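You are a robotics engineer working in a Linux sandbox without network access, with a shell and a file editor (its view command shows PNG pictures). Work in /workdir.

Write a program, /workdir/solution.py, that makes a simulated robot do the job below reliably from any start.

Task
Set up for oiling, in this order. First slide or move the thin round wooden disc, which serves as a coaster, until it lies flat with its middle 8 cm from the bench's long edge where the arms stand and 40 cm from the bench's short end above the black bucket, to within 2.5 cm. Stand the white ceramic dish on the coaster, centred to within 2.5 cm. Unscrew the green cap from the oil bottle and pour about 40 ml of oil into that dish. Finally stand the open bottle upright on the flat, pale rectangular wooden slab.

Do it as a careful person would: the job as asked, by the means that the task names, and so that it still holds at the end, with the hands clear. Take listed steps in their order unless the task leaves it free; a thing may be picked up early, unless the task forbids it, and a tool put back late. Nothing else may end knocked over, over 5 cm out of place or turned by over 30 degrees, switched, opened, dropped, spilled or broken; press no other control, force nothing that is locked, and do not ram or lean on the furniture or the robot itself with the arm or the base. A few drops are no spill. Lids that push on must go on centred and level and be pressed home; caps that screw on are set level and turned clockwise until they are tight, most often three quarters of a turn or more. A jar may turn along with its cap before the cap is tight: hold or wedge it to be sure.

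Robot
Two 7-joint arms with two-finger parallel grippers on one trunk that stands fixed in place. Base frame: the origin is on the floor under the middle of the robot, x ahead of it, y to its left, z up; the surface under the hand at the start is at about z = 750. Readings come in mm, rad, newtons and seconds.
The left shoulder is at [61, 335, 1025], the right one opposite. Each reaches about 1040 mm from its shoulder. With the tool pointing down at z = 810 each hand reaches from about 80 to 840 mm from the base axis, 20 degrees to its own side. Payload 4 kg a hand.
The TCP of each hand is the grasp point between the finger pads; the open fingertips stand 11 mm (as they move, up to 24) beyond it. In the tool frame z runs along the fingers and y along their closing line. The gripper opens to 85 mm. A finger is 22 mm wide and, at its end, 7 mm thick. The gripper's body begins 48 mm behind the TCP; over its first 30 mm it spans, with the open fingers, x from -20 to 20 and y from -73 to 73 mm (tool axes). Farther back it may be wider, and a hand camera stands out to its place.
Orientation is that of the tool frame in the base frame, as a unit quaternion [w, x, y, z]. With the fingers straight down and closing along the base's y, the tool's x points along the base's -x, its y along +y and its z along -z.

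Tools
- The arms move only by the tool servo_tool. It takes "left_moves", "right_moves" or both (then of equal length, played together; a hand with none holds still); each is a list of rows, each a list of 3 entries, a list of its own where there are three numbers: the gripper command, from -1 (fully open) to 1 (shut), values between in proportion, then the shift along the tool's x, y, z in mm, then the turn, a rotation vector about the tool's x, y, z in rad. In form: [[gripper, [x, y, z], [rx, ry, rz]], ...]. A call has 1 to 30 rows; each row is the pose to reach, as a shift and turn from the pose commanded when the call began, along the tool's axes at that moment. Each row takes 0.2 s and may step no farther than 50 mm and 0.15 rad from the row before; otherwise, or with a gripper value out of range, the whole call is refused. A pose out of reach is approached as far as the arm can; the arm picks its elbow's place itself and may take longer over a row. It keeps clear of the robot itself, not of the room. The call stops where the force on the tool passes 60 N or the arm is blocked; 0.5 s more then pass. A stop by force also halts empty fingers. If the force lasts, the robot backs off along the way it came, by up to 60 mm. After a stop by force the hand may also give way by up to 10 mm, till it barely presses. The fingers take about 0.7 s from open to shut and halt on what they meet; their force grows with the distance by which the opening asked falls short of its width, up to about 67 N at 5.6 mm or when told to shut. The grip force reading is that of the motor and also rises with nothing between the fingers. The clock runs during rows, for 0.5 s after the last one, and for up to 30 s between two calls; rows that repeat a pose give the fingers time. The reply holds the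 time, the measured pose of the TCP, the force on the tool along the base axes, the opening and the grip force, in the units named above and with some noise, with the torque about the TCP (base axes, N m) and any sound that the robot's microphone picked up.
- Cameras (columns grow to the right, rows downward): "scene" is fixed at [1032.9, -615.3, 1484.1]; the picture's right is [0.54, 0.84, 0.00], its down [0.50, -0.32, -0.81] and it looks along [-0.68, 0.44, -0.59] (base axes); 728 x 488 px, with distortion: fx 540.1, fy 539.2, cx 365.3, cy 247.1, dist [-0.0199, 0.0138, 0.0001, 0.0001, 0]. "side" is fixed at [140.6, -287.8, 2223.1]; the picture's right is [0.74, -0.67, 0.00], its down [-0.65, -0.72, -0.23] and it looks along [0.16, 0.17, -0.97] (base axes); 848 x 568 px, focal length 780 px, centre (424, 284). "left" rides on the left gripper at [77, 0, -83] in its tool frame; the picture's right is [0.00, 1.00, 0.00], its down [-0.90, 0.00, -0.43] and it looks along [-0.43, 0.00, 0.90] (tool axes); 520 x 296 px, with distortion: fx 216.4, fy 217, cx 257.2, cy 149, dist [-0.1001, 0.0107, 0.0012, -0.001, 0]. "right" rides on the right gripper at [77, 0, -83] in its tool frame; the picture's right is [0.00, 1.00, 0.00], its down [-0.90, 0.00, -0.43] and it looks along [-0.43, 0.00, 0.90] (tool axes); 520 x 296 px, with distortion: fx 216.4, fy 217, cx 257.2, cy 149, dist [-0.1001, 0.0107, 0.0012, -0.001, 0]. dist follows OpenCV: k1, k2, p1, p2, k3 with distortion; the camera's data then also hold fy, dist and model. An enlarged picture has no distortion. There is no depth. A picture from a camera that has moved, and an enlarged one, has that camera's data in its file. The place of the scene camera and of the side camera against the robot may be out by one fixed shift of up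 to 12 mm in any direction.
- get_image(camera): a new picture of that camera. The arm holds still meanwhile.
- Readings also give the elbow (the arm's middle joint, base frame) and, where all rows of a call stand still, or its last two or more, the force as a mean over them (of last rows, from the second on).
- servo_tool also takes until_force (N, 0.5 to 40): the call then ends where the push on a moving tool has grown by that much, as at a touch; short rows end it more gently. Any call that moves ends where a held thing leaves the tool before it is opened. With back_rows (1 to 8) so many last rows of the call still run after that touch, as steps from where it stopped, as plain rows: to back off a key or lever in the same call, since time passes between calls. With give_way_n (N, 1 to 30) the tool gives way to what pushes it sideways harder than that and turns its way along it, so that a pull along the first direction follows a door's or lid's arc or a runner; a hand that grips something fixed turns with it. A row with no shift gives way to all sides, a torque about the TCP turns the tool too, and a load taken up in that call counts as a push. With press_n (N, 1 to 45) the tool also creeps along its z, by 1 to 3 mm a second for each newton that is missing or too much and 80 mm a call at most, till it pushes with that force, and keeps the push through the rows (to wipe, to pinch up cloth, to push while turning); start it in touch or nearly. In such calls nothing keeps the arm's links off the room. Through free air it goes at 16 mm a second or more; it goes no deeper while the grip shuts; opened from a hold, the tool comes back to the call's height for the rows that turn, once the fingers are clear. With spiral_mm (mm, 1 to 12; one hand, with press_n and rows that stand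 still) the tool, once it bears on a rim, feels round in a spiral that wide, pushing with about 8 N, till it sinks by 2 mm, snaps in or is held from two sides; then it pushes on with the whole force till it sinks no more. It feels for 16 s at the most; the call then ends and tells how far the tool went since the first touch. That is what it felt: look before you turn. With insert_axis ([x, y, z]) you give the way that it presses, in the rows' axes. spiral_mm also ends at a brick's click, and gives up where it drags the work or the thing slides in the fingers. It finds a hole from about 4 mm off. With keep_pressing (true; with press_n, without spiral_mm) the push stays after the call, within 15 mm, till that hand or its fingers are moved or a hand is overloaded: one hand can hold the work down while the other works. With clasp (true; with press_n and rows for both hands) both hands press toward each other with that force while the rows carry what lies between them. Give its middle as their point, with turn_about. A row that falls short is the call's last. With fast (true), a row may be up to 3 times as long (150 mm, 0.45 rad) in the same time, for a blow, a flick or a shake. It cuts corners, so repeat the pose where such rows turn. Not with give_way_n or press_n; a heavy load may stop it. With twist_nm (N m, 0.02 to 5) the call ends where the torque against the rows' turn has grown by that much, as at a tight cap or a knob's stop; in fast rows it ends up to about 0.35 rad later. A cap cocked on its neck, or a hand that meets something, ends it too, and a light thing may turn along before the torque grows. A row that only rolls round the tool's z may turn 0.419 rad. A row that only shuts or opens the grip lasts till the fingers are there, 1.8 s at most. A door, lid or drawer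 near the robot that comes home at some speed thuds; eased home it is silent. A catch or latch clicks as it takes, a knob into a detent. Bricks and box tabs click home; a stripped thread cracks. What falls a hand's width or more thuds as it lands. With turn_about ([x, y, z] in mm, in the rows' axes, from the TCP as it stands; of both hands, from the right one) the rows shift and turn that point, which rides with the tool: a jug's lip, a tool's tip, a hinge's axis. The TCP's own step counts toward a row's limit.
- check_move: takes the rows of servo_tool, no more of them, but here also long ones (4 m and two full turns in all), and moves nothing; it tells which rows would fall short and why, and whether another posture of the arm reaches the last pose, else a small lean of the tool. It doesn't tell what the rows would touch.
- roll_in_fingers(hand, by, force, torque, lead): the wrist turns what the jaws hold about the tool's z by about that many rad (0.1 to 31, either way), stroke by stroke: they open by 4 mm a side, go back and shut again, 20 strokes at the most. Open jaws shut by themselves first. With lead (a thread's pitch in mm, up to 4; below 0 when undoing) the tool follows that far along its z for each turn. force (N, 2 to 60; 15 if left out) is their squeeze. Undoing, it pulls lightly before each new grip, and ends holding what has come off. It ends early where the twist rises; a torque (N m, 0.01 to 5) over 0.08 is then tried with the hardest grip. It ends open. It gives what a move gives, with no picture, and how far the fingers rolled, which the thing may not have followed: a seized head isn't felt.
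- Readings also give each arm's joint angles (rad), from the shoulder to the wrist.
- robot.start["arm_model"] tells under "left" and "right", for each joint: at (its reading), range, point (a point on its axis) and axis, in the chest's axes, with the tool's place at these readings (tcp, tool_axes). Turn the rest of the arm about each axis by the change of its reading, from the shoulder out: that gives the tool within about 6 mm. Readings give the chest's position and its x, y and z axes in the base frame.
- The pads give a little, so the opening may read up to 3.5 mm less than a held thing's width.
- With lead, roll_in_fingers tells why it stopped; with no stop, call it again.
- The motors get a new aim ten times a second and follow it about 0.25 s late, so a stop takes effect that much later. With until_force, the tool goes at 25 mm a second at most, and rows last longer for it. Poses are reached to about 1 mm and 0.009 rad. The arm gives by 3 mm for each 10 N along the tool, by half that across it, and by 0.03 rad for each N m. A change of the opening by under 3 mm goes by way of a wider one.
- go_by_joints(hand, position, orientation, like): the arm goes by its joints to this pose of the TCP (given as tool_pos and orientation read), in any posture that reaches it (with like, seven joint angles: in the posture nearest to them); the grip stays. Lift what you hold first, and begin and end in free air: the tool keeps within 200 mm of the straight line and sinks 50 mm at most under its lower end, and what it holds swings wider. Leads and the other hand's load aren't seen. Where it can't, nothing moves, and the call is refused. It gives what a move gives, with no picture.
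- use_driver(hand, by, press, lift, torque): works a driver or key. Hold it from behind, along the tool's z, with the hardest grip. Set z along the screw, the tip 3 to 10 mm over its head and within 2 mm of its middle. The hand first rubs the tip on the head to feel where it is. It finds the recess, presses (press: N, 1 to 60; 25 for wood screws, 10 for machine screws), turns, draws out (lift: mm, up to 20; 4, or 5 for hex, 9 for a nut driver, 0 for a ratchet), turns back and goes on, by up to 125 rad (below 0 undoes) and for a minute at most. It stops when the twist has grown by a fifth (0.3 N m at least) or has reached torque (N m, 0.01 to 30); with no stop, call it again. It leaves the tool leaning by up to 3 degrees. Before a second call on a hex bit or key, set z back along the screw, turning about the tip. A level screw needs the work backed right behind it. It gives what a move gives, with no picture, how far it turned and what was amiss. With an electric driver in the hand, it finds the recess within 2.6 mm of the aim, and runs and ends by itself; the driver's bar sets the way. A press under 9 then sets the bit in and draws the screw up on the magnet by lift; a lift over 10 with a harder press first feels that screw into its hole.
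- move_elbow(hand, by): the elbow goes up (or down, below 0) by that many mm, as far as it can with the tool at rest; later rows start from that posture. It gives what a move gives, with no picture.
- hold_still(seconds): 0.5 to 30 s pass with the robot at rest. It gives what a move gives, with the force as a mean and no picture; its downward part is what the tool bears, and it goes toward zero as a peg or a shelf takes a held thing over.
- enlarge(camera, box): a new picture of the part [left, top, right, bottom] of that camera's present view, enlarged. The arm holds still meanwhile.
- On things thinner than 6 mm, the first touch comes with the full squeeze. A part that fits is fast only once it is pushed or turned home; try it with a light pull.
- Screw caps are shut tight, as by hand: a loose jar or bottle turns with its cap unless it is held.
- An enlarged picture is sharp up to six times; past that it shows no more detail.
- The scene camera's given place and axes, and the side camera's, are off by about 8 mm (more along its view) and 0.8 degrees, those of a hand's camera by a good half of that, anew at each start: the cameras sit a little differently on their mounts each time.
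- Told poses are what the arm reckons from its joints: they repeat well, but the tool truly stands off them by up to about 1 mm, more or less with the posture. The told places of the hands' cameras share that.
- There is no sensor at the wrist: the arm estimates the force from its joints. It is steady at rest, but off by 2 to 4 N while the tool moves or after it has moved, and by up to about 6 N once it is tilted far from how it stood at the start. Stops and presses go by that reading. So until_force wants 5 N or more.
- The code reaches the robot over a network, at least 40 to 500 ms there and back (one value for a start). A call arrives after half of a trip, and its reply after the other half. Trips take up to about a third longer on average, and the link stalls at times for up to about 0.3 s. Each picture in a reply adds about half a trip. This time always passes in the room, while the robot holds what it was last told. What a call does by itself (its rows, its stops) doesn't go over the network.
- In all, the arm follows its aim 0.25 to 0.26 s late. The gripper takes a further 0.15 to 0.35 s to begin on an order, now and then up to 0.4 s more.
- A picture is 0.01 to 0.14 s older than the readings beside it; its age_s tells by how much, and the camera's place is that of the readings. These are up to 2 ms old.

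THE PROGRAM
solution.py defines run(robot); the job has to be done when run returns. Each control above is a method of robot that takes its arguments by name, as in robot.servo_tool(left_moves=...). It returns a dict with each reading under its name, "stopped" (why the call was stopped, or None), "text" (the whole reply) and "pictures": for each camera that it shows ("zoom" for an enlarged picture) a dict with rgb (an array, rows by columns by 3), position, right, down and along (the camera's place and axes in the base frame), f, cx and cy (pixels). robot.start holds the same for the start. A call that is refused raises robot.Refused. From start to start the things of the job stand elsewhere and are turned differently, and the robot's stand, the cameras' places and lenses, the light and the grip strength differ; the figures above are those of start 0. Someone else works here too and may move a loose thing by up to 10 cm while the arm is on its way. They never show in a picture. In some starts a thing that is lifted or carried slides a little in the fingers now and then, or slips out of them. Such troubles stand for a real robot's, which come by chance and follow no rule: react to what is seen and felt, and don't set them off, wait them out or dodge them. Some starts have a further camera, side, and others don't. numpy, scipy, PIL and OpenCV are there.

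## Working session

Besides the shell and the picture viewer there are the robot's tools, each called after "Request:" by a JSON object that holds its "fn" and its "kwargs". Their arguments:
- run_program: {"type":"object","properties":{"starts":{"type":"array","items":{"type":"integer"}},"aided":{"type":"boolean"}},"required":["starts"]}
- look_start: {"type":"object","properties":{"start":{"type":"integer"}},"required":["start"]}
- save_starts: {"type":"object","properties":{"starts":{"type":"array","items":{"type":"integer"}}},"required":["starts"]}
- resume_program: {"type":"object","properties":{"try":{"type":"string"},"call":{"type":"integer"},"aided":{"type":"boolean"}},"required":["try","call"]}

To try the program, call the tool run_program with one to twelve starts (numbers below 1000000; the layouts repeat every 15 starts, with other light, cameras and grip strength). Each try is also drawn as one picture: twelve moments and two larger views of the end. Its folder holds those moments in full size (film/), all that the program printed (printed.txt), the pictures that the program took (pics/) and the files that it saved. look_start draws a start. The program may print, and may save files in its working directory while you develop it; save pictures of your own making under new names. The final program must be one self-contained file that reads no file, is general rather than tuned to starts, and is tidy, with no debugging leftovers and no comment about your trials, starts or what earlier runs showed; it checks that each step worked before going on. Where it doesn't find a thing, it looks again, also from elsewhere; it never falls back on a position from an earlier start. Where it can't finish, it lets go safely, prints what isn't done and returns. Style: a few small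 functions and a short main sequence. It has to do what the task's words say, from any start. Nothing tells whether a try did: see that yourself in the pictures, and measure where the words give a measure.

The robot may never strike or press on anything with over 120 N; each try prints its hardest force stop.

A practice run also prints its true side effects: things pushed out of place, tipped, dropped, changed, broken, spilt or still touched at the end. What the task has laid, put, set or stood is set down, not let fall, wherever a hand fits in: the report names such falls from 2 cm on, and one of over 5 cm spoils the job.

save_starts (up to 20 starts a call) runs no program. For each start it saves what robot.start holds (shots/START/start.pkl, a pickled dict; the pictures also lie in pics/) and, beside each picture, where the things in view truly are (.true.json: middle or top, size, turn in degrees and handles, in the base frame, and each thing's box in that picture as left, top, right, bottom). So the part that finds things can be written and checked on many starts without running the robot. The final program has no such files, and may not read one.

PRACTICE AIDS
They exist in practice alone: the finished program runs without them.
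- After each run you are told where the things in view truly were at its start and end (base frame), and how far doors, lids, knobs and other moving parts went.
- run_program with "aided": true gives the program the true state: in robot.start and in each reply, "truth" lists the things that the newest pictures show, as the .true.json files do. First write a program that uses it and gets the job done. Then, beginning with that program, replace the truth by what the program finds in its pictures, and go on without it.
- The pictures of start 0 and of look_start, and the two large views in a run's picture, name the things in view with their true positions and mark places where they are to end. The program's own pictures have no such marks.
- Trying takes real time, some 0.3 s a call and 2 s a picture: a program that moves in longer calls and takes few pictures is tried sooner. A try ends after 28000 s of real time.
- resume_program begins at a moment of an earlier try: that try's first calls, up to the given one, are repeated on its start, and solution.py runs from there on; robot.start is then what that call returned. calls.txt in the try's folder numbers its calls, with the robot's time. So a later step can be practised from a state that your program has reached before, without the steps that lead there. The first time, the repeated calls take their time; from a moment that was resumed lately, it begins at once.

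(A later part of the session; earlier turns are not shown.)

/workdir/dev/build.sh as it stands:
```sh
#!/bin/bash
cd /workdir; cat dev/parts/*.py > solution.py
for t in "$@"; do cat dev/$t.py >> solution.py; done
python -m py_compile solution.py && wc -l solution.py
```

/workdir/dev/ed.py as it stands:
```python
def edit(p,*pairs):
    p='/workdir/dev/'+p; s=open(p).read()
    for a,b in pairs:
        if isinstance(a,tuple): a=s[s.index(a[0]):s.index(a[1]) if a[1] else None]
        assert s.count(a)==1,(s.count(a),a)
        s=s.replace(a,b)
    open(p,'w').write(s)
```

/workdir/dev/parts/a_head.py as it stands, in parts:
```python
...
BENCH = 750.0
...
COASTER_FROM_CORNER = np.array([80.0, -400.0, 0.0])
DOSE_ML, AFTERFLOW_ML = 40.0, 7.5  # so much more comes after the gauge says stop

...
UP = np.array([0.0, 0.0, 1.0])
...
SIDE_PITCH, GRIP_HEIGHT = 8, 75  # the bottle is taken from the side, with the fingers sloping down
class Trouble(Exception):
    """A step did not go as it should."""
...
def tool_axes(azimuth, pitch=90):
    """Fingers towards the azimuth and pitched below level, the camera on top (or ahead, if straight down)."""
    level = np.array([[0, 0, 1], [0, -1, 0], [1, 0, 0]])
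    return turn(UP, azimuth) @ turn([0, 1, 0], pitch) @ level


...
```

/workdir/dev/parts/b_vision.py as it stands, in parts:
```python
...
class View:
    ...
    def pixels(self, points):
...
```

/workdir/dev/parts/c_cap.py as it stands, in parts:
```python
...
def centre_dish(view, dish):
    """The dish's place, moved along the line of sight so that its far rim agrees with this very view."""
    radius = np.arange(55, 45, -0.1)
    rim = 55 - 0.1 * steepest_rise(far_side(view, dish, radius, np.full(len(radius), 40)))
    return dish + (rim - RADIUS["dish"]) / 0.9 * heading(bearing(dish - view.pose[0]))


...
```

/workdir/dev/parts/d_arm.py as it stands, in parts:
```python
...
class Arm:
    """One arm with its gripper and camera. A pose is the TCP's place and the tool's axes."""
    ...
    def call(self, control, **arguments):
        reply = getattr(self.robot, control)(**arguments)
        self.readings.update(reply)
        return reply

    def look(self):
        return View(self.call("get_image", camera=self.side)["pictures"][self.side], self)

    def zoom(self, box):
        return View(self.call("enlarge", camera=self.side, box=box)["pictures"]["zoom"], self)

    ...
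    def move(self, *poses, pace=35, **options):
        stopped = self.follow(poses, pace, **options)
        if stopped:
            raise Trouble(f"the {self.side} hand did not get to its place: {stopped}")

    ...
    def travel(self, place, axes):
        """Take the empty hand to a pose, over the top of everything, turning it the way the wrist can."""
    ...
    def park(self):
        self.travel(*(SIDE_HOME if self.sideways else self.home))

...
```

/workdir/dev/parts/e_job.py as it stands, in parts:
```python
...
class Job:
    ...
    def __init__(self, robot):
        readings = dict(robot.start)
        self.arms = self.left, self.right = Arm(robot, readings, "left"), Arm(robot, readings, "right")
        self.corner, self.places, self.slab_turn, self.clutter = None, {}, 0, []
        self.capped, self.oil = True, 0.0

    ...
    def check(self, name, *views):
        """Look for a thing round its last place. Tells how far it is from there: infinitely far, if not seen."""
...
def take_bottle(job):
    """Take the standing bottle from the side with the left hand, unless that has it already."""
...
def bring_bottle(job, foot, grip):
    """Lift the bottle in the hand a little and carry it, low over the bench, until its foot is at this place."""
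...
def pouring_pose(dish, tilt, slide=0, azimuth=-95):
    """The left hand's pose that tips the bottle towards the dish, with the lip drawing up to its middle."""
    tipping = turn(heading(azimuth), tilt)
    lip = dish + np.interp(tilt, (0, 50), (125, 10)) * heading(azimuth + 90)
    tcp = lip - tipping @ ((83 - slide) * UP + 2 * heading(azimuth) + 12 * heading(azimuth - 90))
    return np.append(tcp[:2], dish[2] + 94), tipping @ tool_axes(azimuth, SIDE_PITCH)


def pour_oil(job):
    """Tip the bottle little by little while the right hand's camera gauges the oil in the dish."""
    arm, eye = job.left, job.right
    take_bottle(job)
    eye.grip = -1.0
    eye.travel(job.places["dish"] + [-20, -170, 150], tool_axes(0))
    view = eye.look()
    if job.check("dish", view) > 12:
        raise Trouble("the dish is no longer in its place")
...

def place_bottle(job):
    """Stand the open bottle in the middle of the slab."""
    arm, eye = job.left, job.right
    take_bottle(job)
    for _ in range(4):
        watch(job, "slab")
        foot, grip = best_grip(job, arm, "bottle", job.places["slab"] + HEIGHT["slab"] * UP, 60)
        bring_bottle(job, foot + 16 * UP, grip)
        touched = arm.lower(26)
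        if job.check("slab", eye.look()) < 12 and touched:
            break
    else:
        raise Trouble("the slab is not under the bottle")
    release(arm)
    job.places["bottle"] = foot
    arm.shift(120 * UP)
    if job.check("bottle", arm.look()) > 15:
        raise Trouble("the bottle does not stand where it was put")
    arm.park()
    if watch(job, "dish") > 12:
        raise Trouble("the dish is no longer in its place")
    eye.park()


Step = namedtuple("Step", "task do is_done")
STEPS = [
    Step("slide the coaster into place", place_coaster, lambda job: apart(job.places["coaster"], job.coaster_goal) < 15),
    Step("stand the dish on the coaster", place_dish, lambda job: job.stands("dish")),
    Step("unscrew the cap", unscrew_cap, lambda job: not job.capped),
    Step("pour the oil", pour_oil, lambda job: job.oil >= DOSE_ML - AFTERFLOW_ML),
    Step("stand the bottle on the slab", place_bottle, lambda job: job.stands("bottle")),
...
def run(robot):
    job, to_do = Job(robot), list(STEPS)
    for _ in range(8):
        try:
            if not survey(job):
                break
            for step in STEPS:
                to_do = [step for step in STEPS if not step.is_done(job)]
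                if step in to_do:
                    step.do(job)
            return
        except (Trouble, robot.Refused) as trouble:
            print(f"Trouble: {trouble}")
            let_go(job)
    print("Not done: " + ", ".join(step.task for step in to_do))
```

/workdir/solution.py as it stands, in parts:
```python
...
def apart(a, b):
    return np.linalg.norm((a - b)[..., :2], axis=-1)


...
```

Request:
{"fn": "run_program", "kwargs": {"starts": [40,43,45,46,47,48,49,50,51,52,53,54], "aided": true}}

```text
start 40: the program ran to its end; ended at 321 s after 195 calls; force stops 0; side effects: none; picture: runs/021_start40/film.png
truly, at the start (base frame, mm): thin plinth middle [539.0, -325.0, 765.0], turned -55.0 degrees; carving bench top [560.0, -400.0, 750.0], turned -90.0 degrees; oil dish middle [866.0, 208.0, 771.0], turned -165.0 degrees; oil bottle middle [473.0, -68.0, 829.0], turned 59.0 degrees; square plinth middle [591.0, -19.0, 762.0], turned 175.0 degrees; oil bottle cap middle [473.0, -68.0, 903.0], turned 59.0 degrees; wax cake middle [540.0, 160.0, 759.0], turned -90.0 degrees; paint brush middle [640.0, 230.0, 757.0], turned 0.0 degrees
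truly, at the end (base frame, mm): thin plinth middle [289.0, -119.0, 765.0], turned -55.0 degrees; carving bench top [560.0, -400.0, 750.0], turned -90.0 degrees; oil dish middle [289.0, -120.0, 801.0], turned -160.0 degrees; oil bottle middle [589.0, -21.0, 854.0], turned 64.0 degrees; square plinth middle [591.0, -19.0, 762.0], turned 175.0 degrees; wax cake middle [540.0, 160.0, 759.0], turned -90.0 degrees; paint brush middle [640.0, 230.0, 757.0], turned 0.0 degrees; sanding block middle [570.0, -470.0, 766.0], turned -82.0 degrees
! oil 40.6
end t 320.8 calls 195

start 43: the program ran to its end; ended at 412 s after 202 calls; force stops 0; side effects: none; picture: runs/021_start43/film.png
truly, at the start (base frame, mm): thin plinth middle [547.0, -57.0, 765.0], turned -96.0 degrees; carving bench top [710.0, -350.0, 750.0], turned -90.0 degrees; oil dish middle [694.0, 84.0, 771.0], turned -179.0 degrees; oil bottle middle [794.0, 67.0, 829.0], turned -109.0 degrees; square plinth middle [662.0, -244.0, 762.0], turned -95.0 degrees; sanding block middle [720.0, -420.0, 766.0], turned -82.0 degrees; oil bottle cap middle [794.0, 67.0, 903.0], turned -109.0 degrees; wax cake middle [690.0, 210.0, 759.0], turned -90.0 degrees
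truly, at the end (base frame, mm): thin plinth middle [441.0, -72.0, 765.0], turned -100.0 degrees; carving bench top [710.0, -350.0, 750.0], turned -90.0 degrees; oil dish middle [443.0, -73.0, 801.0], turned -170.0 degrees; oil bottle middle [662.0, -243.0, 854.0], turned -115.0 degrees; square plinth middle [662.0, -244.0, 762.0], turned -95.0 degrees; wax cake middle [690.0, 210.0, 759.0], turned -90.0 degrees; oil bottle cap middle [529.0, -229.0, 758.0], turned -3.0 degrees; paint brush middle [790.0, 280.0, 757.0], turned 0.0 degrees
! oil 44.2
end t 411.3 calls 202

start 45: the program ran to its end; ended at 345 s after 185 calls; force stops 0; side effects: none; picture: runs/021_start45/film.png
truly, at the start (base frame, mm): thin plinth middle [413.0, -517.0, 765.0], turned 1.0 degrees; carving bench top [610.0, -350.0, 750.0], turned -90.0 degrees; oil dish middle [571.0, 83.0, 771.0], turned 153.0 degrees; oil bottle middle [395.0, 248.0, 829.0], turned -162.0 degrees; square plinth middle [607.0, -265.0, 762.0], turned 89.0 degrees; oil bottle cap middle [395.0, 248.0, 903.0], turned -162.0 degrees
truly, at the end (base frame, mm): thin plinth middle [342.0, -74.0, 765.0], turned -2.0 degrees; carving bench top [610.0, -350.0, 750.0], turned -90.0 degrees; oil dish middle [344.0, -76.0, 801.0], turned 122.0 degrees; oil bottle middle [606.0, -263.0, 854.0], turned -173.0 degrees; square plinth middle [607.0, -265.0, 762.0], turned 89.0 degrees; wax cake middle [590.0, 210.0, 759.0], turned -90.0 degrees; paint brush middle [690.0, 280.0, 757.0], turned 0.0 degrees; sanding block middle [620.0, -420.0, 766.0], turned -82.0 degrees; oil bottle cap middle [568.0, 29.0, 758.0], turned -32.0 degrees
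! oil 40.6
end t 345.1 calls 185

start 46: the program ran to its end; ended at 336 s after 178 calls; force stops 0; side effects: none; picture: runs/021_start46/film.png
truly, at the start (base frame, mm): thin plinth middle [645.0, -180.0, 765.0], turned 179.0 degrees; carving bench top [710.0, -300.0, 750.0], turned -90.0 degrees; oil dish middle [755.0, 152.0, 771.0], turned 81.0 degrees; oil bottle middle [607.0, 110.0, 829.0], turned -107.0 degrees; square plinth middle [564.0, -35.0, 762.0], turned -87.0 degrees; oil bottle cap middle [607.0, 110.0, 903.0], turned -107.0 degrees; wax cake middle [690.0, 260.0, 759.0], turned -90.0 degrees
truly, at the end (base frame, mm): thin plinth middle [439.0, -21.0, 765.0], turned 179.0 degrees; carving bench top [710.0, -300.0, 750.0], turned -90.0 degrees; oil dish middle [438.0, -22.0, 801.0], turned 30.0 degrees; oil bottle middle [561.0, -34.0, 854.0], turned -109.0 degrees; square plinth middle [564.0, -35.0, 762.0], turned -87.0 degrees; wax cake middle [690.0, 260.0, 759.0], turned -90.0 degrees; paint brush middle [790.0, 330.0, 757.0], turned 0.0 degrees
! oil 39.7
end t 335.8 calls 178

start 47: the program ran to its end; ended at 327 s after 187 calls; force stops 0; side effects: none; picture: runs/021_start47/film.png
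truly, at the start (base frame, mm): thin plinth middle [482.0, -348.0, 765.0], turned -108.0 degrees; carving bench top [660.0, -250.0, 750.0], turned -90.0 degrees; oil dish middle [744.0, 277.0, 771.0], turned -95.0 degrees; oil bottle middle [378.0, 198.0, 829.0], turned -177.0 degrees; square plinth middle [652.0, -146.0, 762.0], turned -64.0 degrees; oil bottle cap middle [378.0, 198.0, 903.0], turned -177.0 degrees; sanding block middle [670.0, -320.0, 766.0], turned -82.0 degrees; wax cake middle [640.0, 310.0, 759.0], turned -90.0 degrees; pale torso blank middle [814.0, -141.0, 782.0], turned 96.0 degrees; sandpaper sheet middle [790.0, -330.0, 750.0], its own corners [[748.0, -286.0, 750.0], [734.0, -354.0, 750.0], [832.0, -375.0, 750.0], [846.0, -306.0, 750.0]], 100% lying open; paint brush middle [740.0, 380.0, 757.0], turned 0.0 degrees; pencil middle [700.0, -490.0, 754.0], turned -76.0 degrees
truly, at the end (base frame, mm): thin plinth middle [391.0, 31.0, 765.0], turned -108.0 degrees; carving bench top [660.0, -250.0, 750.0], turned -90.0 degrees; oil dish middle [389.0, 27.0, 801.0], turned -144.0 degrees; oil bottle middle [652.0, -148.0, 854.0], turned -170.0 degrees; square plinth middle [652.0, -146.0, 762.0], turned -64.0 degrees; wax cake middle [640.0, 310.0, 759.0], turned -90.0 degrees; paint brush middle [740.0, 380.0, 757.0], turned 0.0 degrees; oil bottle cap middle [539.0, -191.0, 758.0], turned -73.0 degrees
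! oil 39.7
end t 327.1 calls 187

start 48: the program ran to its end; ended at 322 s after 192 calls; force stops 0; side effects: none; picture: runs/021_start48/film.png
truly, at the start (base frame, mm): thin plinth middle [530.0, -105.0, 765.0], turned -165.0 degrees; carving bench top [660.0, -250.0, 750.0], turned -90.0 degrees; oil dish middle [701.0, 76.0, 771.0], turned -34.0 degrees; oil bottle middle [409.0, 370.0, 829.0], turned -91.0 degrees; square plinth middle [535.0, 63.0, 762.0], turned 66.0 degrees; oil bottle cap middle [409.0, 370.0, 903.0], turned -91.0 degrees; wax cake middle [640.0, 310.0, 759.0], turned -90.0 degrees; paint brush middle [740.0, 380.0, 757.0], turned 0.0 degrees
truly, at the end (base frame, mm): thin plinth middle [393.0, 26.0, 765.0], turned -165.0 degrees; carving bench top [660.0, -250.0, 750.0], turned -90.0 degrees; oil dish middle [394.0, 27.0, 801.0], turned -5.0 degrees; oil bottle middle [539.0, 61.0, 854.0], turned -91.0 degrees; square plinth middle [535.0, 63.0, 762.0], turned 66.0 degrees; wax cake middle [640.0, 310.0, 759.0], turned -90.0 degrees; paint brush middle [740.0, 380.0, 757.0], turned 0.0 degrees
! oil 41.5
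end t 322.1 calls 192

start 49: the program ran to its end; ended at 306 s after 187 calls; force stops 0; side effects: none; picture: runs/021_start49/film.png
truly, at the start (base frame, mm): thin plinth middle [401.0, -170.0, 765.0], turned -135.0 degrees; carving bench top [660.0, -350.0, 750.0], turned -90.0 degrees; oil dish middle [911.0, 177.0, 771.0], turned 120.0 degrees; oil bottle middle [373.0, 288.0, 829.0], turned -113.0 degrees; square plinth middle [560.0, -4.0, 762.0], turned -166.0 degrees; oil bottle cap middle [373.0, 288.0, 903.0], turned -113.0 degrees; wax cake middle [640.0, 210.0, 759.0], turned -90.0 degrees
truly, at the end (base frame, mm): thin plinth middle [392.0, -74.0, 765.0], turned -135.0 degrees; carving bench top [660.0, -350.0, 750.0], turned -90.0 degrees; oil dish middle [394.0, -80.0, 801.0], turned 123.0 degrees; oil bottle middle [560.0, -6.0, 854.0], turned -114.0 degrees; square plinth middle [560.0, -4.0, 762.0], turned -166.0 degrees; wax cake middle [640.0, 210.0, 759.0], turned -90.0 degrees; paint brush middle [740.0, 280.0, 757.0], turned 0.0 degrees
! oil 41.5
end t 306.4 calls 187

start 50: the program ran to its end; ended at 293 s after 180 calls; force stops 0; side effects: none; picture: runs/021_start50/film.png
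truly, at the start (base frame, mm): thin plinth middle [432.0, -415.0, 765.0], turned -28.0 degrees; carving bench top [660.0, -350.0, 750.0], turned -90.0 degrees; oil dish middle [580.0, 93.0, 771.0], turned -45.0 degrees; oil bottle middle [454.0, 124.0, 829.0], turned 118.0 degrees; square plinth middle [645.0, -167.0, 762.0], turned -130.0 degrees; oil bottle cap middle [454.0, 124.0, 903.0], turned 118.0 degrees; wax cake middle [640.0, 210.0, 759.0], turned -90.0 degrees
truly, at the end (base frame, mm): thin plinth middle [389.0, -75.0, 765.0], turned -28.0 degrees; carving bench top [660.0, -350.0, 750.0], turned -90.0 degrees; oil dish middle [389.0, -76.0, 801.0], turned -56.0 degrees; oil bottle middle [644.0, -169.0, 854.0], turned 124.0 degrees; square plinth middle [645.0, -167.0, 762.0], turned -130.0 degrees; wax cake middle [640.0, 210.0, 759.0], turned -90.0 degrees; paint brush middle [740.0, 280.0, 757.0], turned 0.0 degrees
! oil 42.4
end t 293.4 calls 180

start 51: the program ran to its end; ended at 312 s after 186 calls; force stops 0; side effects: none; picture: runs/021_start51/film.png
truly, at the start (base frame, mm): thin plinth middle [528.0, -404.0, 765.0], turned -149.0 degrees; carving bench top [660.0, -350.0, 750.0], turned -90.0 degrees; oil dish middle [659.0, 104.0, 771.0], turned 5.0 degrees; oil bottle middle [593.0, 302.0, 829.0], turned 23.0 degrees; square plinth middle [591.0, -126.0, 762.0], turned 121.0 degrees; oil bottle cap middle [593.0, 302.0, 903.0], turned 23.0 degrees; wax cake middle [640.0, 210.0, 759.0], turned -90.0 degrees; paint brush middle [740.0, 280.0, 757.0], turned 0.0 degrees
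truly, at the end (base frame, mm): thin plinth middle [391.0, -71.0, 765.0], turned -149.0 degrees; carving bench top [660.0, -350.0, 750.0], turned -90.0 degrees; oil dish middle [392.0, -75.0, 801.0], turned -6.0 degrees; oil bottle middle [592.0, -129.0, 854.0], turned 23.0 degrees; square plinth middle [591.0, -126.0, 762.0], turned 121.0 degrees; wax cake middle [640.0, 210.0, 759.0], turned -90.0 degrees; paint brush middle [740.0, 280.0, 757.0], turned 0.0 degrees
! oil 40.6
end t 311.5 calls 186

start 52: the program ran to its end; ended at 316 s after 198 calls; force stops 0; side effects: none; picture: runs/021_start52/film.png
truly, at the start (base frame, mm): thin plinth middle [432.0, -437.0, 765.0], turned 136.0 degrees; carving bench top [610.0, -300.0, 750.0], turned -90.0 degrees; oil dish middle [563.0, 95.0, 771.0], turned 9.0 degrees; oil bottle middle [328.0, 254.0, 829.0], turned 130.0 degrees; square plinth middle [581.0, -149.0, 762.0], turned 1.0 degrees; oil bottle cap middle [328.0, 254.0, 903.0], turned 130.0 degrees; wax cake middle [590.0, 260.0, 759.0], turned -90.0 degrees; paint brush middle [690.0, 330.0, 757.0], turned 0.0 degrees; sanding block middle [620.0, -370.0, 766.0], turned -82.0 degrees
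truly, at the end (base frame, mm): thin plinth middle [341.0, -23.0, 765.0], turned 135.0 degrees; carving bench top [610.0, -300.0, 750.0], turned -90.0 degrees; oil dish middle [339.0, -26.0, 801.0], turned -16.0 degrees; oil bottle middle [579.0, -151.0, 854.0], turned 139.0 degrees; square plinth middle [581.0, -149.0, 762.0], turned 1.0 degrees; wax cake middle [590.0, 260.0, 759.0], turned -90.0 degrees; paint brush middle [690.0, 330.0, 757.0], turned 0.0 degrees; sanding block middle [620.0, -370.0, 766.0], turned -82.0 degrees; oil bottle cap middle [568.0, 38.0, 758.0], turned -128.0 degrees
! oil 44.2
end t 315.8 calls 198

start 53: the program ran to its end; ended at 391 s after 186 calls; force stops 0; side effects: none; picture: runs/021_start53/film.png
truly, at the start (base frame, mm): thin plinth middle [594.0, -233.0, 765.0], turned 118.0 degrees; carving bench top [710.0, -300.0, 750.0], turned -90.0 degrees; oil dish middle [873.0, 222.0, 771.0], turned -88.0 degrees; oil bottle middle [598.0, 255.0, 829.0], turned 179.0 degrees; square plinth middle [646.0, 86.0, 762.0], turned -54.0 degrees; oil bottle cap middle [598.0, 255.0, 903.0], turned 179.0 degrees; wax cake middle [690.0, 260.0, 759.0], turned -90.0 degrees
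truly, at the end (base frame, mm): thin plinth middle [440.0, -23.0, 765.0], turned 119.0 degrees; carving bench top [710.0, -300.0, 750.0], turned -90.0 degrees; oil dish middle [442.0, -22.0, 801.0], turned -60.0 degrees; oil bottle middle [644.0, 89.0, 854.0], turned -175.0 degrees; square plinth middle [646.0, 86.0, 762.0], turned -54.0 degrees; wax cake middle [690.0, 260.0, 759.0], turned -90.0 degrees; paint brush middle [790.0, 330.0, 757.0], turned 0.0 degrees
! oil 37.1
end t 390.8 calls 186

start 54: the program ran to its end; ended at 346 s after 186 calls; force stops 0; side effects: none; picture: runs/021_start54/film.png
truly, at the start (base frame, mm): thin plinth middle [532.0, -437.0, 765.0], turned 32.0 degrees; carving bench top [660.0, -350.0, 750.0], turned -90.0 degrees; oil dish middle [937.0, 237.0, 771.0], turned -177.0 degrees; oil bottle middle [362.0, 254.0, 829.0], turned 95.0 degrees; square plinth middle [638.0, -36.0, 762.0], turned 151.0 degrees; oil bottle cap middle [362.0, 254.0, 903.0], turned 95.0 degrees; wax cake middle [640.0, 210.0, 759.0], turned -90.0 degrees
truly, at the end (base frame, mm): thin plinth middle [393.0, -73.0, 765.0], turned 33.0 degrees; carving bench top [660.0, -350.0, 750.0], turned -90.0 degrees; oil dish middle [395.0, -76.0, 801.0], turned -178.0 degrees; oil bottle middle [638.0, -35.0, 854.0], turned 97.0 degrees; square plinth middle [638.0, -36.0, 762.0], turned 151.0 degrees; wax cake middle [640.0, 210.0, 759.0], turned -90.0 degrees; paint brush middle [740.0, 280.0, 757.0], turned 0.0 degrees; oil bottle cap middle [500.0, -198.0, 758.0], turned -159.0 degrees
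! oil 38.0
end t 346.0 calls 186
```

```bash
cd /workdir/dev; grep -h "truth oil dish" ../runs/0[12]*/log.txt | grep -v "tilt [01]$" | head -8; cat > inject.py <<'E'

_FIRED = set()
def _once(key):
    if key not in _FIRED:
        _FIRED.add(key); raise Trouble('injected ' + key)
_sd = set_down
def set_down(arm, drop):
    if arm.holds == 'dish': _once('dish over coaster')
    return _sd(arm, drop)
_lc = lay_cap_down
def lay_cap_down(job):
    _once('cap held'); return _lc(job)
_cb = check_bottle
def check_bottle(job):
    if _OIL and _OIL[-1] > 15: _once('pouring')
    return _cb(job)
_OIL = []; _od = oil_in_dish
def oil_in_dish(v, d):
    _OIL.append(_od(v, d)); return _OIL[-1]
_w = watch
def watch(job, name):
    r = _w(job, name)
    if name == 'dish': _once('last look')
    return r
_c2 = Arm.call
def _c3(self, control, **a):
    if control == 'roll_in_fingers': _once('round the cap')
    return _c2(self, control, **a)
Arm.call = _c3
_rel = release
def release(arm):
    if arm.holds == 'bottle' and _JOB[0].oil > 30: _once('bottle on slab')
    return _rel(arm)
E
./build.sh tail inject
```

```text
      truth oil dish [864.0, 208.0, 816.0] -> [566.0, 117.0, 815.0] tilt 2
      truth oil dish [566.0, 117.0, 815.0] -> [294.0, -124.0, 816.0] tilt 2
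      truth oil dish [294.0, -124.0, 816.0] -> [293.0, -124.0, 801.0] tilt 2
      truth oil dish [692.0, 84.0, 771.0] -> [692.0, 84.0, 817.0] tilt 2
      truth oil dish [692.0, 84.0, 816.0] -> [444.0, -73.0, 815.0] tilt 2
      truth oil dish [444.0, -73.0, 815.0] -> [445.0, -74.0, 801.0] tilt 2
      truth oil dish [941.0, 253.0, 771.0] -> [941.0, 251.0, 778.0] tilt 12
      truth oil dish [941.0, 251.0, 778.0] -> [941.0, 251.0, 824.0] tilt 12
1156 solution.py
```

Request:
{"fn": "run_program", "kwargs": {"starts": [55,56,60,63,64], "aided": true}}

```text
start 55: the program ran to its end; ended at 1146 s after 689 calls; force stops 0; side effects: none; picture: runs/022_start55/film.png
truly, at the start (base frame, mm): thin plinth middle [539.0, -325.0, 765.0], turned -55.0 degrees; carving bench top [560.0, -400.0, 750.0], turned -90.0 degrees; oil dish middle [866.0, 208.0, 771.0], turned -165.0 degrees; oil bottle middle [473.0, -68.0, 829.0], turned 59.0 degrees; square plinth middle [591.0, -19.0, 762.0], turned 175.0 degrees; oil bottle cap middle [473.0, -68.0, 903.0], turned 59.0 degrees; wax cake middle [540.0, 160.0, 759.0], turned -90.0 degrees; paint brush middle [640.0, 230.0, 757.0], turned 0.0 degrees
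truly, at the end (base frame, mm): thin plinth middle [288.0, -123.0, 765.0], turned -54.0 degrees; carving bench top [560.0, -400.0, 750.0], turned -90.0 degrees; oil dish middle [292.0, -122.0, 801.0], turned -156.0 degrees; oil bottle middle [592.0, -22.0, 854.0], turned 95.0 degrees; square plinth middle [591.0, -19.0, 762.0], turned 175.0 degrees; sanding block middle [570.0, -470.0, 766.0], turned -82.0 degrees
Trouble: injected dish over coaster
Trouble: injected round the cap
Trouble: injected cap held
Trouble: injected pouring
Trouble: injected last look
! oil 33.5
end t 1145.7 calls 689

start 56: the program ran to its end; ended at 1077 s after 741 calls; force stops 0; side effects: none; picture: runs/022_start56/film.png
truly, at the start (base frame, mm): thin plinth middle [470.0, -213.0, 765.0], turned 166.0 degrees; carving bench top [710.0, -300.0, 750.0], turned -90.0 degrees; oil dish middle [941.0, 253.0, 771.0], turned -180.0 degrees; oil bottle middle [434.0, 316.0, 829.0], turned 160.0 degrees; square plinth middle [755.0, 143.0, 762.0], turned 135.0 degrees; oil bottle cap middle [434.0, 316.0, 903.0], turned 160.0 degrees
truly, at the end (base frame, mm): thin plinth middle [444.0, -25.0, 765.0], turned 165.0 degrees; carving bench top [710.0, -300.0, 750.0], turned -90.0 degrees; oil dish middle [445.0, -26.0, 801.0], turned 175.0 degrees; oil bottle middle [755.0, 142.0, 854.0], turned 172.0 degrees; square plinth middle [755.0, 143.0, 762.0], turned 135.0 degrees
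Trouble: injected dish over coaster
Trouble: injected round the cap
Trouble: injected cap held
Trouble: injected pouring
Trouble: too little oil has come
Trouble: injected last look
! oil 32.5
end t 1077.0 calls 741

start 60: the program ran to its end; ended at 1003 s after 679 calls; force stops 0; side effects: none; picture: runs/022_start60/film.png
truly, at the start (base frame, mm): thin plinth middle [413.0, -517.0, 765.0], turned 1.0 degrees; carving bench top [610.0, -350.0, 750.0], turned -90.0 degrees; oil dish middle [571.0, 83.0, 771.0], turned 153.0 degrees; oil bottle middle [395.0, 248.0, 829.0], turned -162.0 degrees; square plinth middle [607.0, -265.0, 762.0], turned 89.0 degrees; oil bottle cap middle [395.0, 248.0, 903.0], turned -162.0 degrees
truly, at the end (base frame, mm): thin plinth middle [342.0, -75.0, 765.0], turned 1.0 degrees; carving bench top [610.0, -350.0, 750.0], turned -90.0 degrees; oil dish middle [342.0, -75.0, 801.0], turned 119.0 degrees; oil bottle middle [606.0, -265.0, 854.0], turned -161.0 degrees; square plinth middle [607.0, -265.0, 762.0], turned 89.0 degrees; sanding block middle [620.0, -420.0, 766.0], turned -82.0 degrees; wax cake middle [590.0, 210.0, 759.0], turned -90.0 degrees
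Trouble: injected dish over coaster
Trouble: injected round the cap
Trouble: injected cap held
Trouble: injected pouring
Trouble: injected last look
! oil 32.5
end t 1002.7 calls 679

start 63: the program ran to its end; ended at 1174 s after 727 calls; force stops 0; side effects: none; picture: runs/022_start63/film.png
truly, at the start (base frame, mm): thin plinth middle [530.0, -105.0, 765.0], turned -165.0 degrees; carving bench top [660.0, -250.0, 750.0], turned -90.0 degrees; oil dish middle [701.0, 76.0, 771.0], turned -34.0 degrees; oil bottle middle [409.0, 370.0, 829.0], turned -91.0 degrees; square plinth middle [535.0, 63.0, 762.0], turned 66.0 degrees; oil bottle cap middle [409.0, 370.0, 903.0], turned -91.0 degrees; wax cake middle [640.0, 310.0, 759.0], turned -90.0 degrees; paint brush middle [740.0, 380.0, 757.0], turned 0.0 degrees
truly, at the end (base frame, mm): thin plinth middle [392.0, 27.0, 765.0], turned -166.0 degrees; carving bench top [660.0, -250.0, 750.0], turned -90.0 degrees; oil dish middle [395.0, 27.0, 801.0], turned -10.0 degrees; oil bottle middle [534.0, 66.0, 854.0], turned -85.0 degrees; square plinth middle [535.0, 63.0, 762.0], turned 66.0 degrees; wax cake middle [640.0, 310.0, 759.0], turned -90.0 degrees
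Trouble: injected dish over coaster
Trouble: injected round the cap
Trouble: injected cap held
Trouble: injected pouring
Trouble: the bottle has slid in the fingers
Trouble: injected last look
! oil 32.5
end t 1173.0 calls 727

start 64: the program ran to its end; ended at 1519 s after 1343 calls; force stops 0; side effects: none; picture: runs/022_start64/film.png
truly, at the start (base frame, mm): thin plinth middle [401.0, -170.0, 765.0], turned -135.0 degrees; carving bench top [660.0, -350.0, 750.0], turned -90.0 degrees; oil dish middle [911.0, 177.0, 771.0], turned 120.0 degrees; oil bottle middle [373.0, 288.0, 829.0], turned -113.0 degrees; square plinth middle [560.0, -4.0, 762.0], turned -166.0 degrees; oil bottle cap middle [373.0, 288.0, 903.0], turned -113.0 degrees
truly, at the end (base frame, mm): thin plinth middle [393.0, -74.0, 765.0], turned -136.0 degrees; carving bench top [660.0, -350.0, 750.0], turned -90.0 degrees; oil dish middle [394.0, -71.0, 801.0], turned 129.0 degrees; oil bottle middle [560.0, -4.0, 854.0], turned -112.0 degrees; square plinth middle [560.0, -4.0, 762.0], turned -166.0 degrees
Trouble: injected dish over coaster
Trouble: injected round the cap
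Trouble: injected cap held
Trouble: injected pouring
Trouble: too little oil has come
Trouble: too little oil has come
Trouble: injected last look
! oil 33.5
end t 1519.0 calls 1343
```

```bash
cd /workdir/dev; for s in 55 56 63 64; do echo "--- $s"; grep "oil_in_dish\|^Trouble\|== pour" ../runs/022_start$s/log.txt | sed 's/.*oil_in_dish \([0-9.]*\) t [0-9.]* tilt \([0-9.]*\)/\1@\2/; s/== pour.*/POUR/; s/Trouble: /!/' | awk '{k=$0; sub(/@.*/,"",k); if(k!=p){ if(n>1) printf "(x%d ..%s) ", n, l; printf "%s ", $0; n=1} else {n++}; p=k; l=$0} END{print ""}' | fold -w 240; done; grep -l "941.0, 251.0, 778.0\] tilt 12" ../runs/0*/log.txt
```

```text
--- 55
!injected dish over coaster !injected round the cap !injected cap held POUR 0.0@60.1 (x9 ..0.0@84.1) 10.8@87.0 16.0@87.0 19.4@87.0 20.5@87.0 30.5@0.1 !injected pouring POUR 30.5@60.2 (x68 ..30.5@86.6) 31.0@87.2 37.1@87.6 33.5@0.2 !injected 
last look 
--- 56
!injected dish over coaster !injected round the cap !injected cap held POUR 0.0@60.0 (x9 ..0.0@84.1) 10.0@87.1 15.3@87.1 19.0@87.1 20.2@87.1 31.0@0.3 !injected pouring POUR 30.5@60.0 (x68 ..30.5@86.8) 35.3@87.2 32.0@0.1 !too little oil has 
come POUR 32.5@60.0 (x2 ..32.5@0.3) !injected last look 
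--- 63
!injected dish over coaster !injected round the cap !injected cap held POUR 0.0@60.2 (x9 ..0.0@83.8) 11.2@87.3 19.4@87.3 20.9@87.3 32.0@0.3 !injected pouring POUR !the bottle has slid in the fingers POUR 31.0@59.8 (x68 ..31.0@86.7) 36.2@87.
2 32.5@0.3 !injected last look 
--- 64
!injected dish over coaster !injected round the cap !injected cap held POUR 0.0@60.0 (x9 ..0.0@84.3) 8.3@86.8 11.9@86.8 16.8@86.8 19.4@86.8 20.5@86.8 30.0@0.4 !injected pouring POUR 30.0@60.5 (x67 ..30.0@85.9) 33.5@86.6 30.5@0.2 !too little
 oil has come POUR 30.5@60.0 (x3 ..30.5@61.0) 30.0@61.0 30.5@61.7 (x2 ..30.5@61.7) 30.0@62.3 30.5@63.1 (x2 ..30.5@63.2) 30.0@63.9 30.5@63.9 (x2 ..30.5@64.0) 30.0@65.0 30.5@65.4 (x3 ..30.5@66.3) 30.0@66.3 30.5@66.8 (x4 ..30.5@67.9) 30.0@68.2
 30.5@68.8 (x2 ..30.5@69.2) 30.0@69.3 30.5@70.2 (x3 ..30.5@71.2) 30.0@71.2 30.5@71.2 30.0@72.3 (x2 ..30.0@72.3) 30.5@72.8 (x5 ..30.5@74.7) 30.0@74.7 30.5@74.8 (x6 ..30.5@77.3) 30.0@77.3 (x3 ..30.0@78.7) 30.5@78.8 30.0@79.2 30.5@79.8 (x5 ..3
0.5@81.3) 30.0@81.8 30.5@81.9 (x9 ..30.5@85.4) 30.0@85.4 (x3 ..30.0@86.7) 30.5@86.7 35.3@87.0 31.5@0.4 !too little oil has come POUR 31.5@60.0 (x68 ..31.5@86.6) 37.1@87.4 33.5@0.2 !injected last look 
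../runs/015_start11/log.txt
```

```bash
cd /workdir/dev && for f in ../runs/0[12]*/log.txt; do t=$(grep "truth oil dish" $f | grep -o "tilt [0-9]*" | cut -d' ' -f2 | sort -n | tail -1); [ "${t:-0}" -ge 3 ] && echo -n "$(basename $(dirname $f)):$t "; done; echo
```

```text
015_start11:12 015_start14:3 015_start19:9 016_start2:115 016_start4:113 016_start5:113 016_start6:113 016_start7:115 016_start8:114 016_start9:112 018_start15:113 018_start16:115 018_start17:114 018_start18:114 018_start20:114 018_start21:116 018_start22:114 018_start23:114 018_start24:115 018_start25:114 018_start26:113 018_start28:114 019_start17:3 019_start26:12 019_start34:7 020_start34:7 020_start39:11 020_start41:12 021_start49:6 021_start54:12 022_start56:11 022_start64:6 
```

```bash
cd /workdir/dev && python - <<'E'
from ed import edit
edit('parts/a_head.py',
("DOSE_ML, AFTERFLOW_ML = 40.0, 7.5  # so much more comes after the gauge says stop",
 "DOSE_ML, ENOUGH_ML = 40.0, 35.0\nAFTERFLOW = 0.23  # this share of a pour still comes while the bottle is being righted"))
edit('parts/e_job.py',
("self.capped, self.oil = True, 0.0","self.capped, self.oil, self.pouring_tilt = True, 0.0, 0.0"),
("lambda job: job.oil >= DOSE_ML - AFTERFLOW_ML","lambda job: job.oil >= ENOUGH_ML"),
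(("def pour_oil","def place_bottle"),'''def pour_once(job, dish, box):
    """Tip the bottle little by little until the oil in the dish promises the dose, and right it again."""
    def gauge(wait):
        job.right.call("hold_still", seconds=wait)
        return oil_in_dish(job.right.zoom(box), dish)

    def tip(*tilts):
        job.left.move(*[pouring_pose(dish, tilt, job.left.slide) for tilt in tilts], pace=15)

    tilt, ml = max(job.pouring_tilt - 5, 60), job.oil
    try:
        tip(*range(10, 60, 10), tilt)
        while tilt < 110:
            before, ml = ml, gauge(0.5)
            if ml + AFTERFLOW * (ml - job.oil) >= DOSE_ML:
                break
            if ml - before < 2.5:
                tilt += np.clip((DOSE_ML - 12 - ml) / 9, 0.4, 3)
                tip(tilt)
                check_bottle(job)
    finally:
        tip(*range(60, -1, -10))
        job.oil, job.pouring_tilt = gauge(1), tilt


def pour_oil(job):
    """Pour with the left hand while the right hand's camera gauges the oil in the dish."""
    eye = job.right
    take_bottle(job)
    eye.grip = -1.0
    eye.travel(job.places["dish"] + [-20, -170, 150], tool_axes(0))
    view = eye.look()
    if job.check("dish", view) > 12:
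        raise Trouble("the dish is no longer in its place")
    middle = view.pixels(job.places["dish"] + 30 * UP)
    box = np.clip(middle + [[-80, -60], [80, 60]], 0, view.rgb.shape[1::-1]).ravel().tolist()
    dish = centre_dish(eye.zoom(box), job.places["dish"])
    tcp, axes = pouring_pose(dish, 0)
    offset = GRIP_HEIGHT * UP - 2 * axes[:, 2]
    bring_bottle(job, np.append((tcp - offset)[:2], BENCH + 40), (offset, axes))
    for _ in range(3):
        pour_once(job, dish, box)
        if job.oil >= ENOUGH_ML:
            return eye.park()
    raise Trouble("too little oil has come")


'''))
s=open('inject.py').read()
s=s[:s.index('_sd = set_down')]+s[s.index('_cb = check_bottle'):s.index('_w = watch')]
s+='''_rel = release
def release(arm):
    if arm.holds == 'bottle' and _JOB[0].oil > 35: _once('bottle on slab')
    return _rel(arm)
'''
open('inject2.py','w').write(s)
E
./build.sh tail inject2; cat spill.py | head -30
```

```text
1147 solution.py

def _before(robot):
    global DOSE_ML
def _after(job):
    print('! truth', [(k[:9], t['centre'], t.get('tilt')) for k, t in _TRUE.items() if k in _NAMES.values()], 't', job.left.readings['t'])
    if job.oil < 5: return
    arm = job.left; arm.set_posture(False); take_dish(job); arm.shift(300 * UP)
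    tcp, axes = arm.pose; tcp = np.array([560, -20, 1150.])
    arm.move((tcp, axes))
    arm.follow([(tcp, turn([1, 0, 0], -a) @ axes) for a in (40, 80, 115)], 35)
    print('! inverted', arm.pose[1][:, 2]); arm.call('hold_still', seconds=6)
```

```bash
cd /workdir/dev && ./build.sh tail inject2 spill
```

```text
1158 solution.py
```

Request:
{"fn": "run_program", "kwargs": {"starts": [57,58,65], "aided": true}}

```text
start 57: the program ran to its end; ended at 720 s after 347 calls; force stops 0; side effects: oil dish tipped; spilled 35 ml or g; oil dish is still touched; something was spilt; picture: runs/023_start57/film.png
truly, at the start (base frame, mm): thin plinth middle [542.0, -428.0, 765.0], turned 86.0 degrees; carving bench top [710.0, -300.0, 750.0], turned -90.0 degrees; oil dish middle [830.0, 146.0, 771.0], turned 72.0 degrees; oil bottle middle [534.0, 259.0, 829.0], turned 98.0 degrees; square plinth middle [632.0, -66.0, 762.0], turned 18.0 degrees; oil bottle cap middle [534.0, 259.0, 903.0], turned 98.0 degrees
truly, at the end (base frame, mm): thin plinth middle [442.0, -23.0, 765.0], turned 86.0 degrees; carving bench top [710.0, -300.0, 750.0], turned -90.0 degrees; oil dish middle [607.0, -35.0, 1158.0], turned -85.0 degrees; oil bottle middle [635.0, -68.0, 854.0], turned 95.0 degrees; square plinth middle [632.0, -66.0, 762.0], turned 18.0 degrees; oil bottle cap middle [551.0, -160.0, 758.0], turned -99.0 degrees
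Trouble: injected pouring
Trouble: injected bottle on slab
! oil 35.3
! truth [('thin plin', [442.0, -23.0, 765.0], 0), ('oil dish', [444.0, -22.0, 801.0], 0), ('oil bottl', [635.0, -68.0, 854.0], 0), ('square pl', [632.0, -66.0, 762.0], 0)] t 676.2
! inverted [ 0.3 -0.9  0.4]
end t 720.2 calls 347

start 58: the program ran to its end; ended at 601 s after 351 calls; force stops 0; side effects: oil dish tipped; spilled 35 ml or g; oil dish is still touched; something was spilt; picture: runs/023_start58/film.png
truly, at the start (base frame, mm): thin plinth middle [547.0, -57.0, 765.0], turned -96.0 degrees; carving bench top [710.0, -350.0, 750.0], turned -90.0 degrees; oil dish middle [694.0, 84.0, 771.0], turned -179.0 degrees; oil bottle middle [794.0, 67.0, 829.0], turned -109.0 degrees; square plinth middle [662.0, -244.0, 762.0], turned -95.0 degrees; oil bottle cap middle [794.0, 67.0, 903.0], turned -109.0 degrees; wax cake middle [690.0, 210.0, 759.0], turned -90.0 degrees
truly, at the end (base frame, mm): thin plinth middle [444.0, -69.0, 765.0], turned -95.0 degrees; carving bench top [710.0, -350.0, 750.0], turned -90.0 degrees; oil dish middle [608.0, -36.0, 1166.0], turned 179.0 degrees; oil bottle middle [661.0, -245.0, 854.0], turned -113.0 degrees; square plinth middle [662.0, -244.0, 762.0], turned -95.0 degrees; oil bottle cap middle [526.0, -228.0, 758.0], turned -2.0 degrees
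Trouble: injected pouring
Trouble: injected bottle on slab
! oil 35.3
! truth [('thin plin', [445.0, -69.0, 765.0], 0), ('oil dish', [444.0, -69.0, 801.0], 0), ('oil bottl', [661.0, -245.0, 854.0], 0), ('square pl', [662.0, -244.0, 762.0], 0)] t 561.6
! inverted [ 0.3 -0.8  0.5]
end t 600.4 calls 351

start 65: the program ran to its end; ended at 650 s after 348 calls; force stops 0; side effects: oil dish tipped; spilled 36 ml or g; oil dish is still touched; something was spilt; picture: runs/023_start65/film.png
truly, at the start (base frame, mm): thin plinth middle [432.0, -415.0, 765.0], turned -28.0 degrees; carving bench top [660.0, -350.0, 750.0], turned -90.0 degrees; oil dish middle [580.0, 93.0, 771.0], turned -45.0 degrees; oil bottle middle [454.0, 124.0, 829.0], turned 118.0 degrees; square plinth middle [645.0, -167.0, 762.0], turned -130.0 degrees; oil bottle cap middle [454.0, 124.0, 903.0], turned 118.0 degrees; sanding block middle [670.0, -420.0, 766.0], turned -82.0 degrees; wax cake middle [640.0, 210.0, 759.0], turned -90.0 degrees; pale torso blank middle [814.0, -241.0, 782.0], turned 96.0 degrees
truly, at the end (base frame, mm): thin plinth middle [389.0, -73.0, 765.0], turned -28.0 degrees; carving bench top [660.0, -350.0, 750.0], turned -90.0 degrees; oil dish middle [606.0, -33.0, 1165.0], turned 33.0 degrees; oil bottle middle [645.0, -169.0, 854.0], turned 124.0 degrees; square plinth middle [645.0, -167.0, 762.0], turned -130.0 degrees; oil bottle cap middle [482.0, -188.0, 758.0], turned -131.0 degrees
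Trouble: injected pouring
Trouble: injected bottle on slab
! oil 36.2
! truth [('thin plin', [389.0, -73.0, 765.0], 0), ('oil dish', [388.0, -74.0, 801.0], 0), ('oil bottl', [645.0, -169.0, 854.0], 0), ('square pl', [645.0, -167.0, 762.0], 0)] t 608.4
! inverted [ 0.3 -0.8  0.5]
end t 650.0 calls 348
```

```bash
cd /workdir/dev && ./build.sh && cd .. && awk 'length>120{print FILENAME": "FNR": "length": "$0}' solution.py; python -m pyflakes solution.py 2>&1 | head; grep -n "open(\|pickle\|truth\|print(" solution.py; python - <<'E'
import ast,re
s=open('/workdir/solution.py').read(); t=ast.parse(s)
names=[n.name for n in ast.walk(t) if isinstance(n,(ast.FunctionDef,ast.ClassDef))]+[x.id for n in t.body if isinstance(n,ast.Assign) for x in ast.walk(n.targets[0]) if isinstance(x,ast.Name)]
print('unused',[n for n in names if len(re.findall(r'\b'+n+r'\b',s))<2])
print(sorted([(n.end_lineno-n.lineno+1,n.name) for n in ast.walk(t) if isinstance(n,ast.FunctionDef)])[-8:])
E
grep -n "^# ---" solution.py; grep -n -B3 "^def greenness" solution.py
```

```text
1065 solution.py
solution.py: 1043: 121:     Step("slide the coaster into place", place_coaster, lambda job: apart(job.places["coaster"], job.coaster_goal) < 15),
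python3.13: No module named pyflakes
697:    print("Not found: " + ", ".join(missing))
1063:            print(f"Trouble: {trouble}")
1065:    print("Not done: " + ", ".join(step.task for step in to_do))
unused []
[(21, 'place_coaster'), (22, 'place_bottle'), (22, 'route'), (22, 'survey'), (22, 'unscrew_cap'), (23, 'close_in'), (23, 'pour_once'), (26, 'calibrate')]
37:# ---------------------------------------------------------------- geometry
100:# ---------------------------------------------------------------- cameras
220:# ---------------------------------------------------------------- finding things
373:# ---------------------------------------------------------------- arms
483:# ---------------------------------------------------------------- planning
574:# ---------------------------------------------------------------- what is known
701:# ---------------------------------------------------------------- handling
848:# ---------------------------------------------------------------- the steps
270-    return max(fits, key=lambda fit: fit[0])
271-
272-
273:def greenness(view, colours):
```

```bash
cd /workdir/dev && python - <<'E'
from ed import edit
edit('parts/e_job.py',
("""    Step("slide the coaster into place", place_coaster, lambda job: apart(job.places["coaster"], job.coaster_goal) < 15),
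""","""    Step("put the coaster in place", place_coaster, lambda job: apart(job.places["coaster"], job.coaster_goal) < 15),
"""),
("""                to_do = [step for step in STEPS if not step.is_done(job)]
                if step in to_do:
                    step.do(job)
            return
""","""                to_do = [other for other in STEPS if not other.is_done(job)]
                if step in to_do:
                    step.do(job)
            print(f"Done, with about {job.oil:.0f} ml of oil in the dish")
            return
"""))
E
./build.sh && cd .. && tail -28 solution.py && cp solution.py dev/candidate1.py
```

```text
1066 solution.py


Step = namedtuple("Step", "task do is_done")
STEPS = [
    Step("put the coaster in place", place_coaster, lambda job: apart(job.places["coaster"], job.coaster_goal) < 15),
    Step("stand the dish on the coaster", place_dish, lambda job: job.stands("dish")),
    Step("unscrew the cap", unscrew_cap, lambda job: not job.capped),
    Step("pour the oil", pour_oil, lambda job: job.oil >= ENOUGH_ML),
    Step("stand the bottle on the slab", place_bottle, lambda job: job.stands("bottle")),
]


def run(robot):
    job, to_do = Job(robot), list(STEPS)
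    for _ in range(8):
        try:
            if not survey(job):
                break
            for step in STEPS:
                to_do = [other for other in STEPS if not other.is_done(job)]
                if step in to_do:
                    step.do(job)
            print(f"Done, with about {job.oil:.0f} ml of oil in the dish")
            return
        except (Trouble, robot.Refused) as trouble:
            print(f"Trouble: {trouble}")
            let_go(job)
    print("Not done: " + ", ".join(step.task for step in to_do))
```

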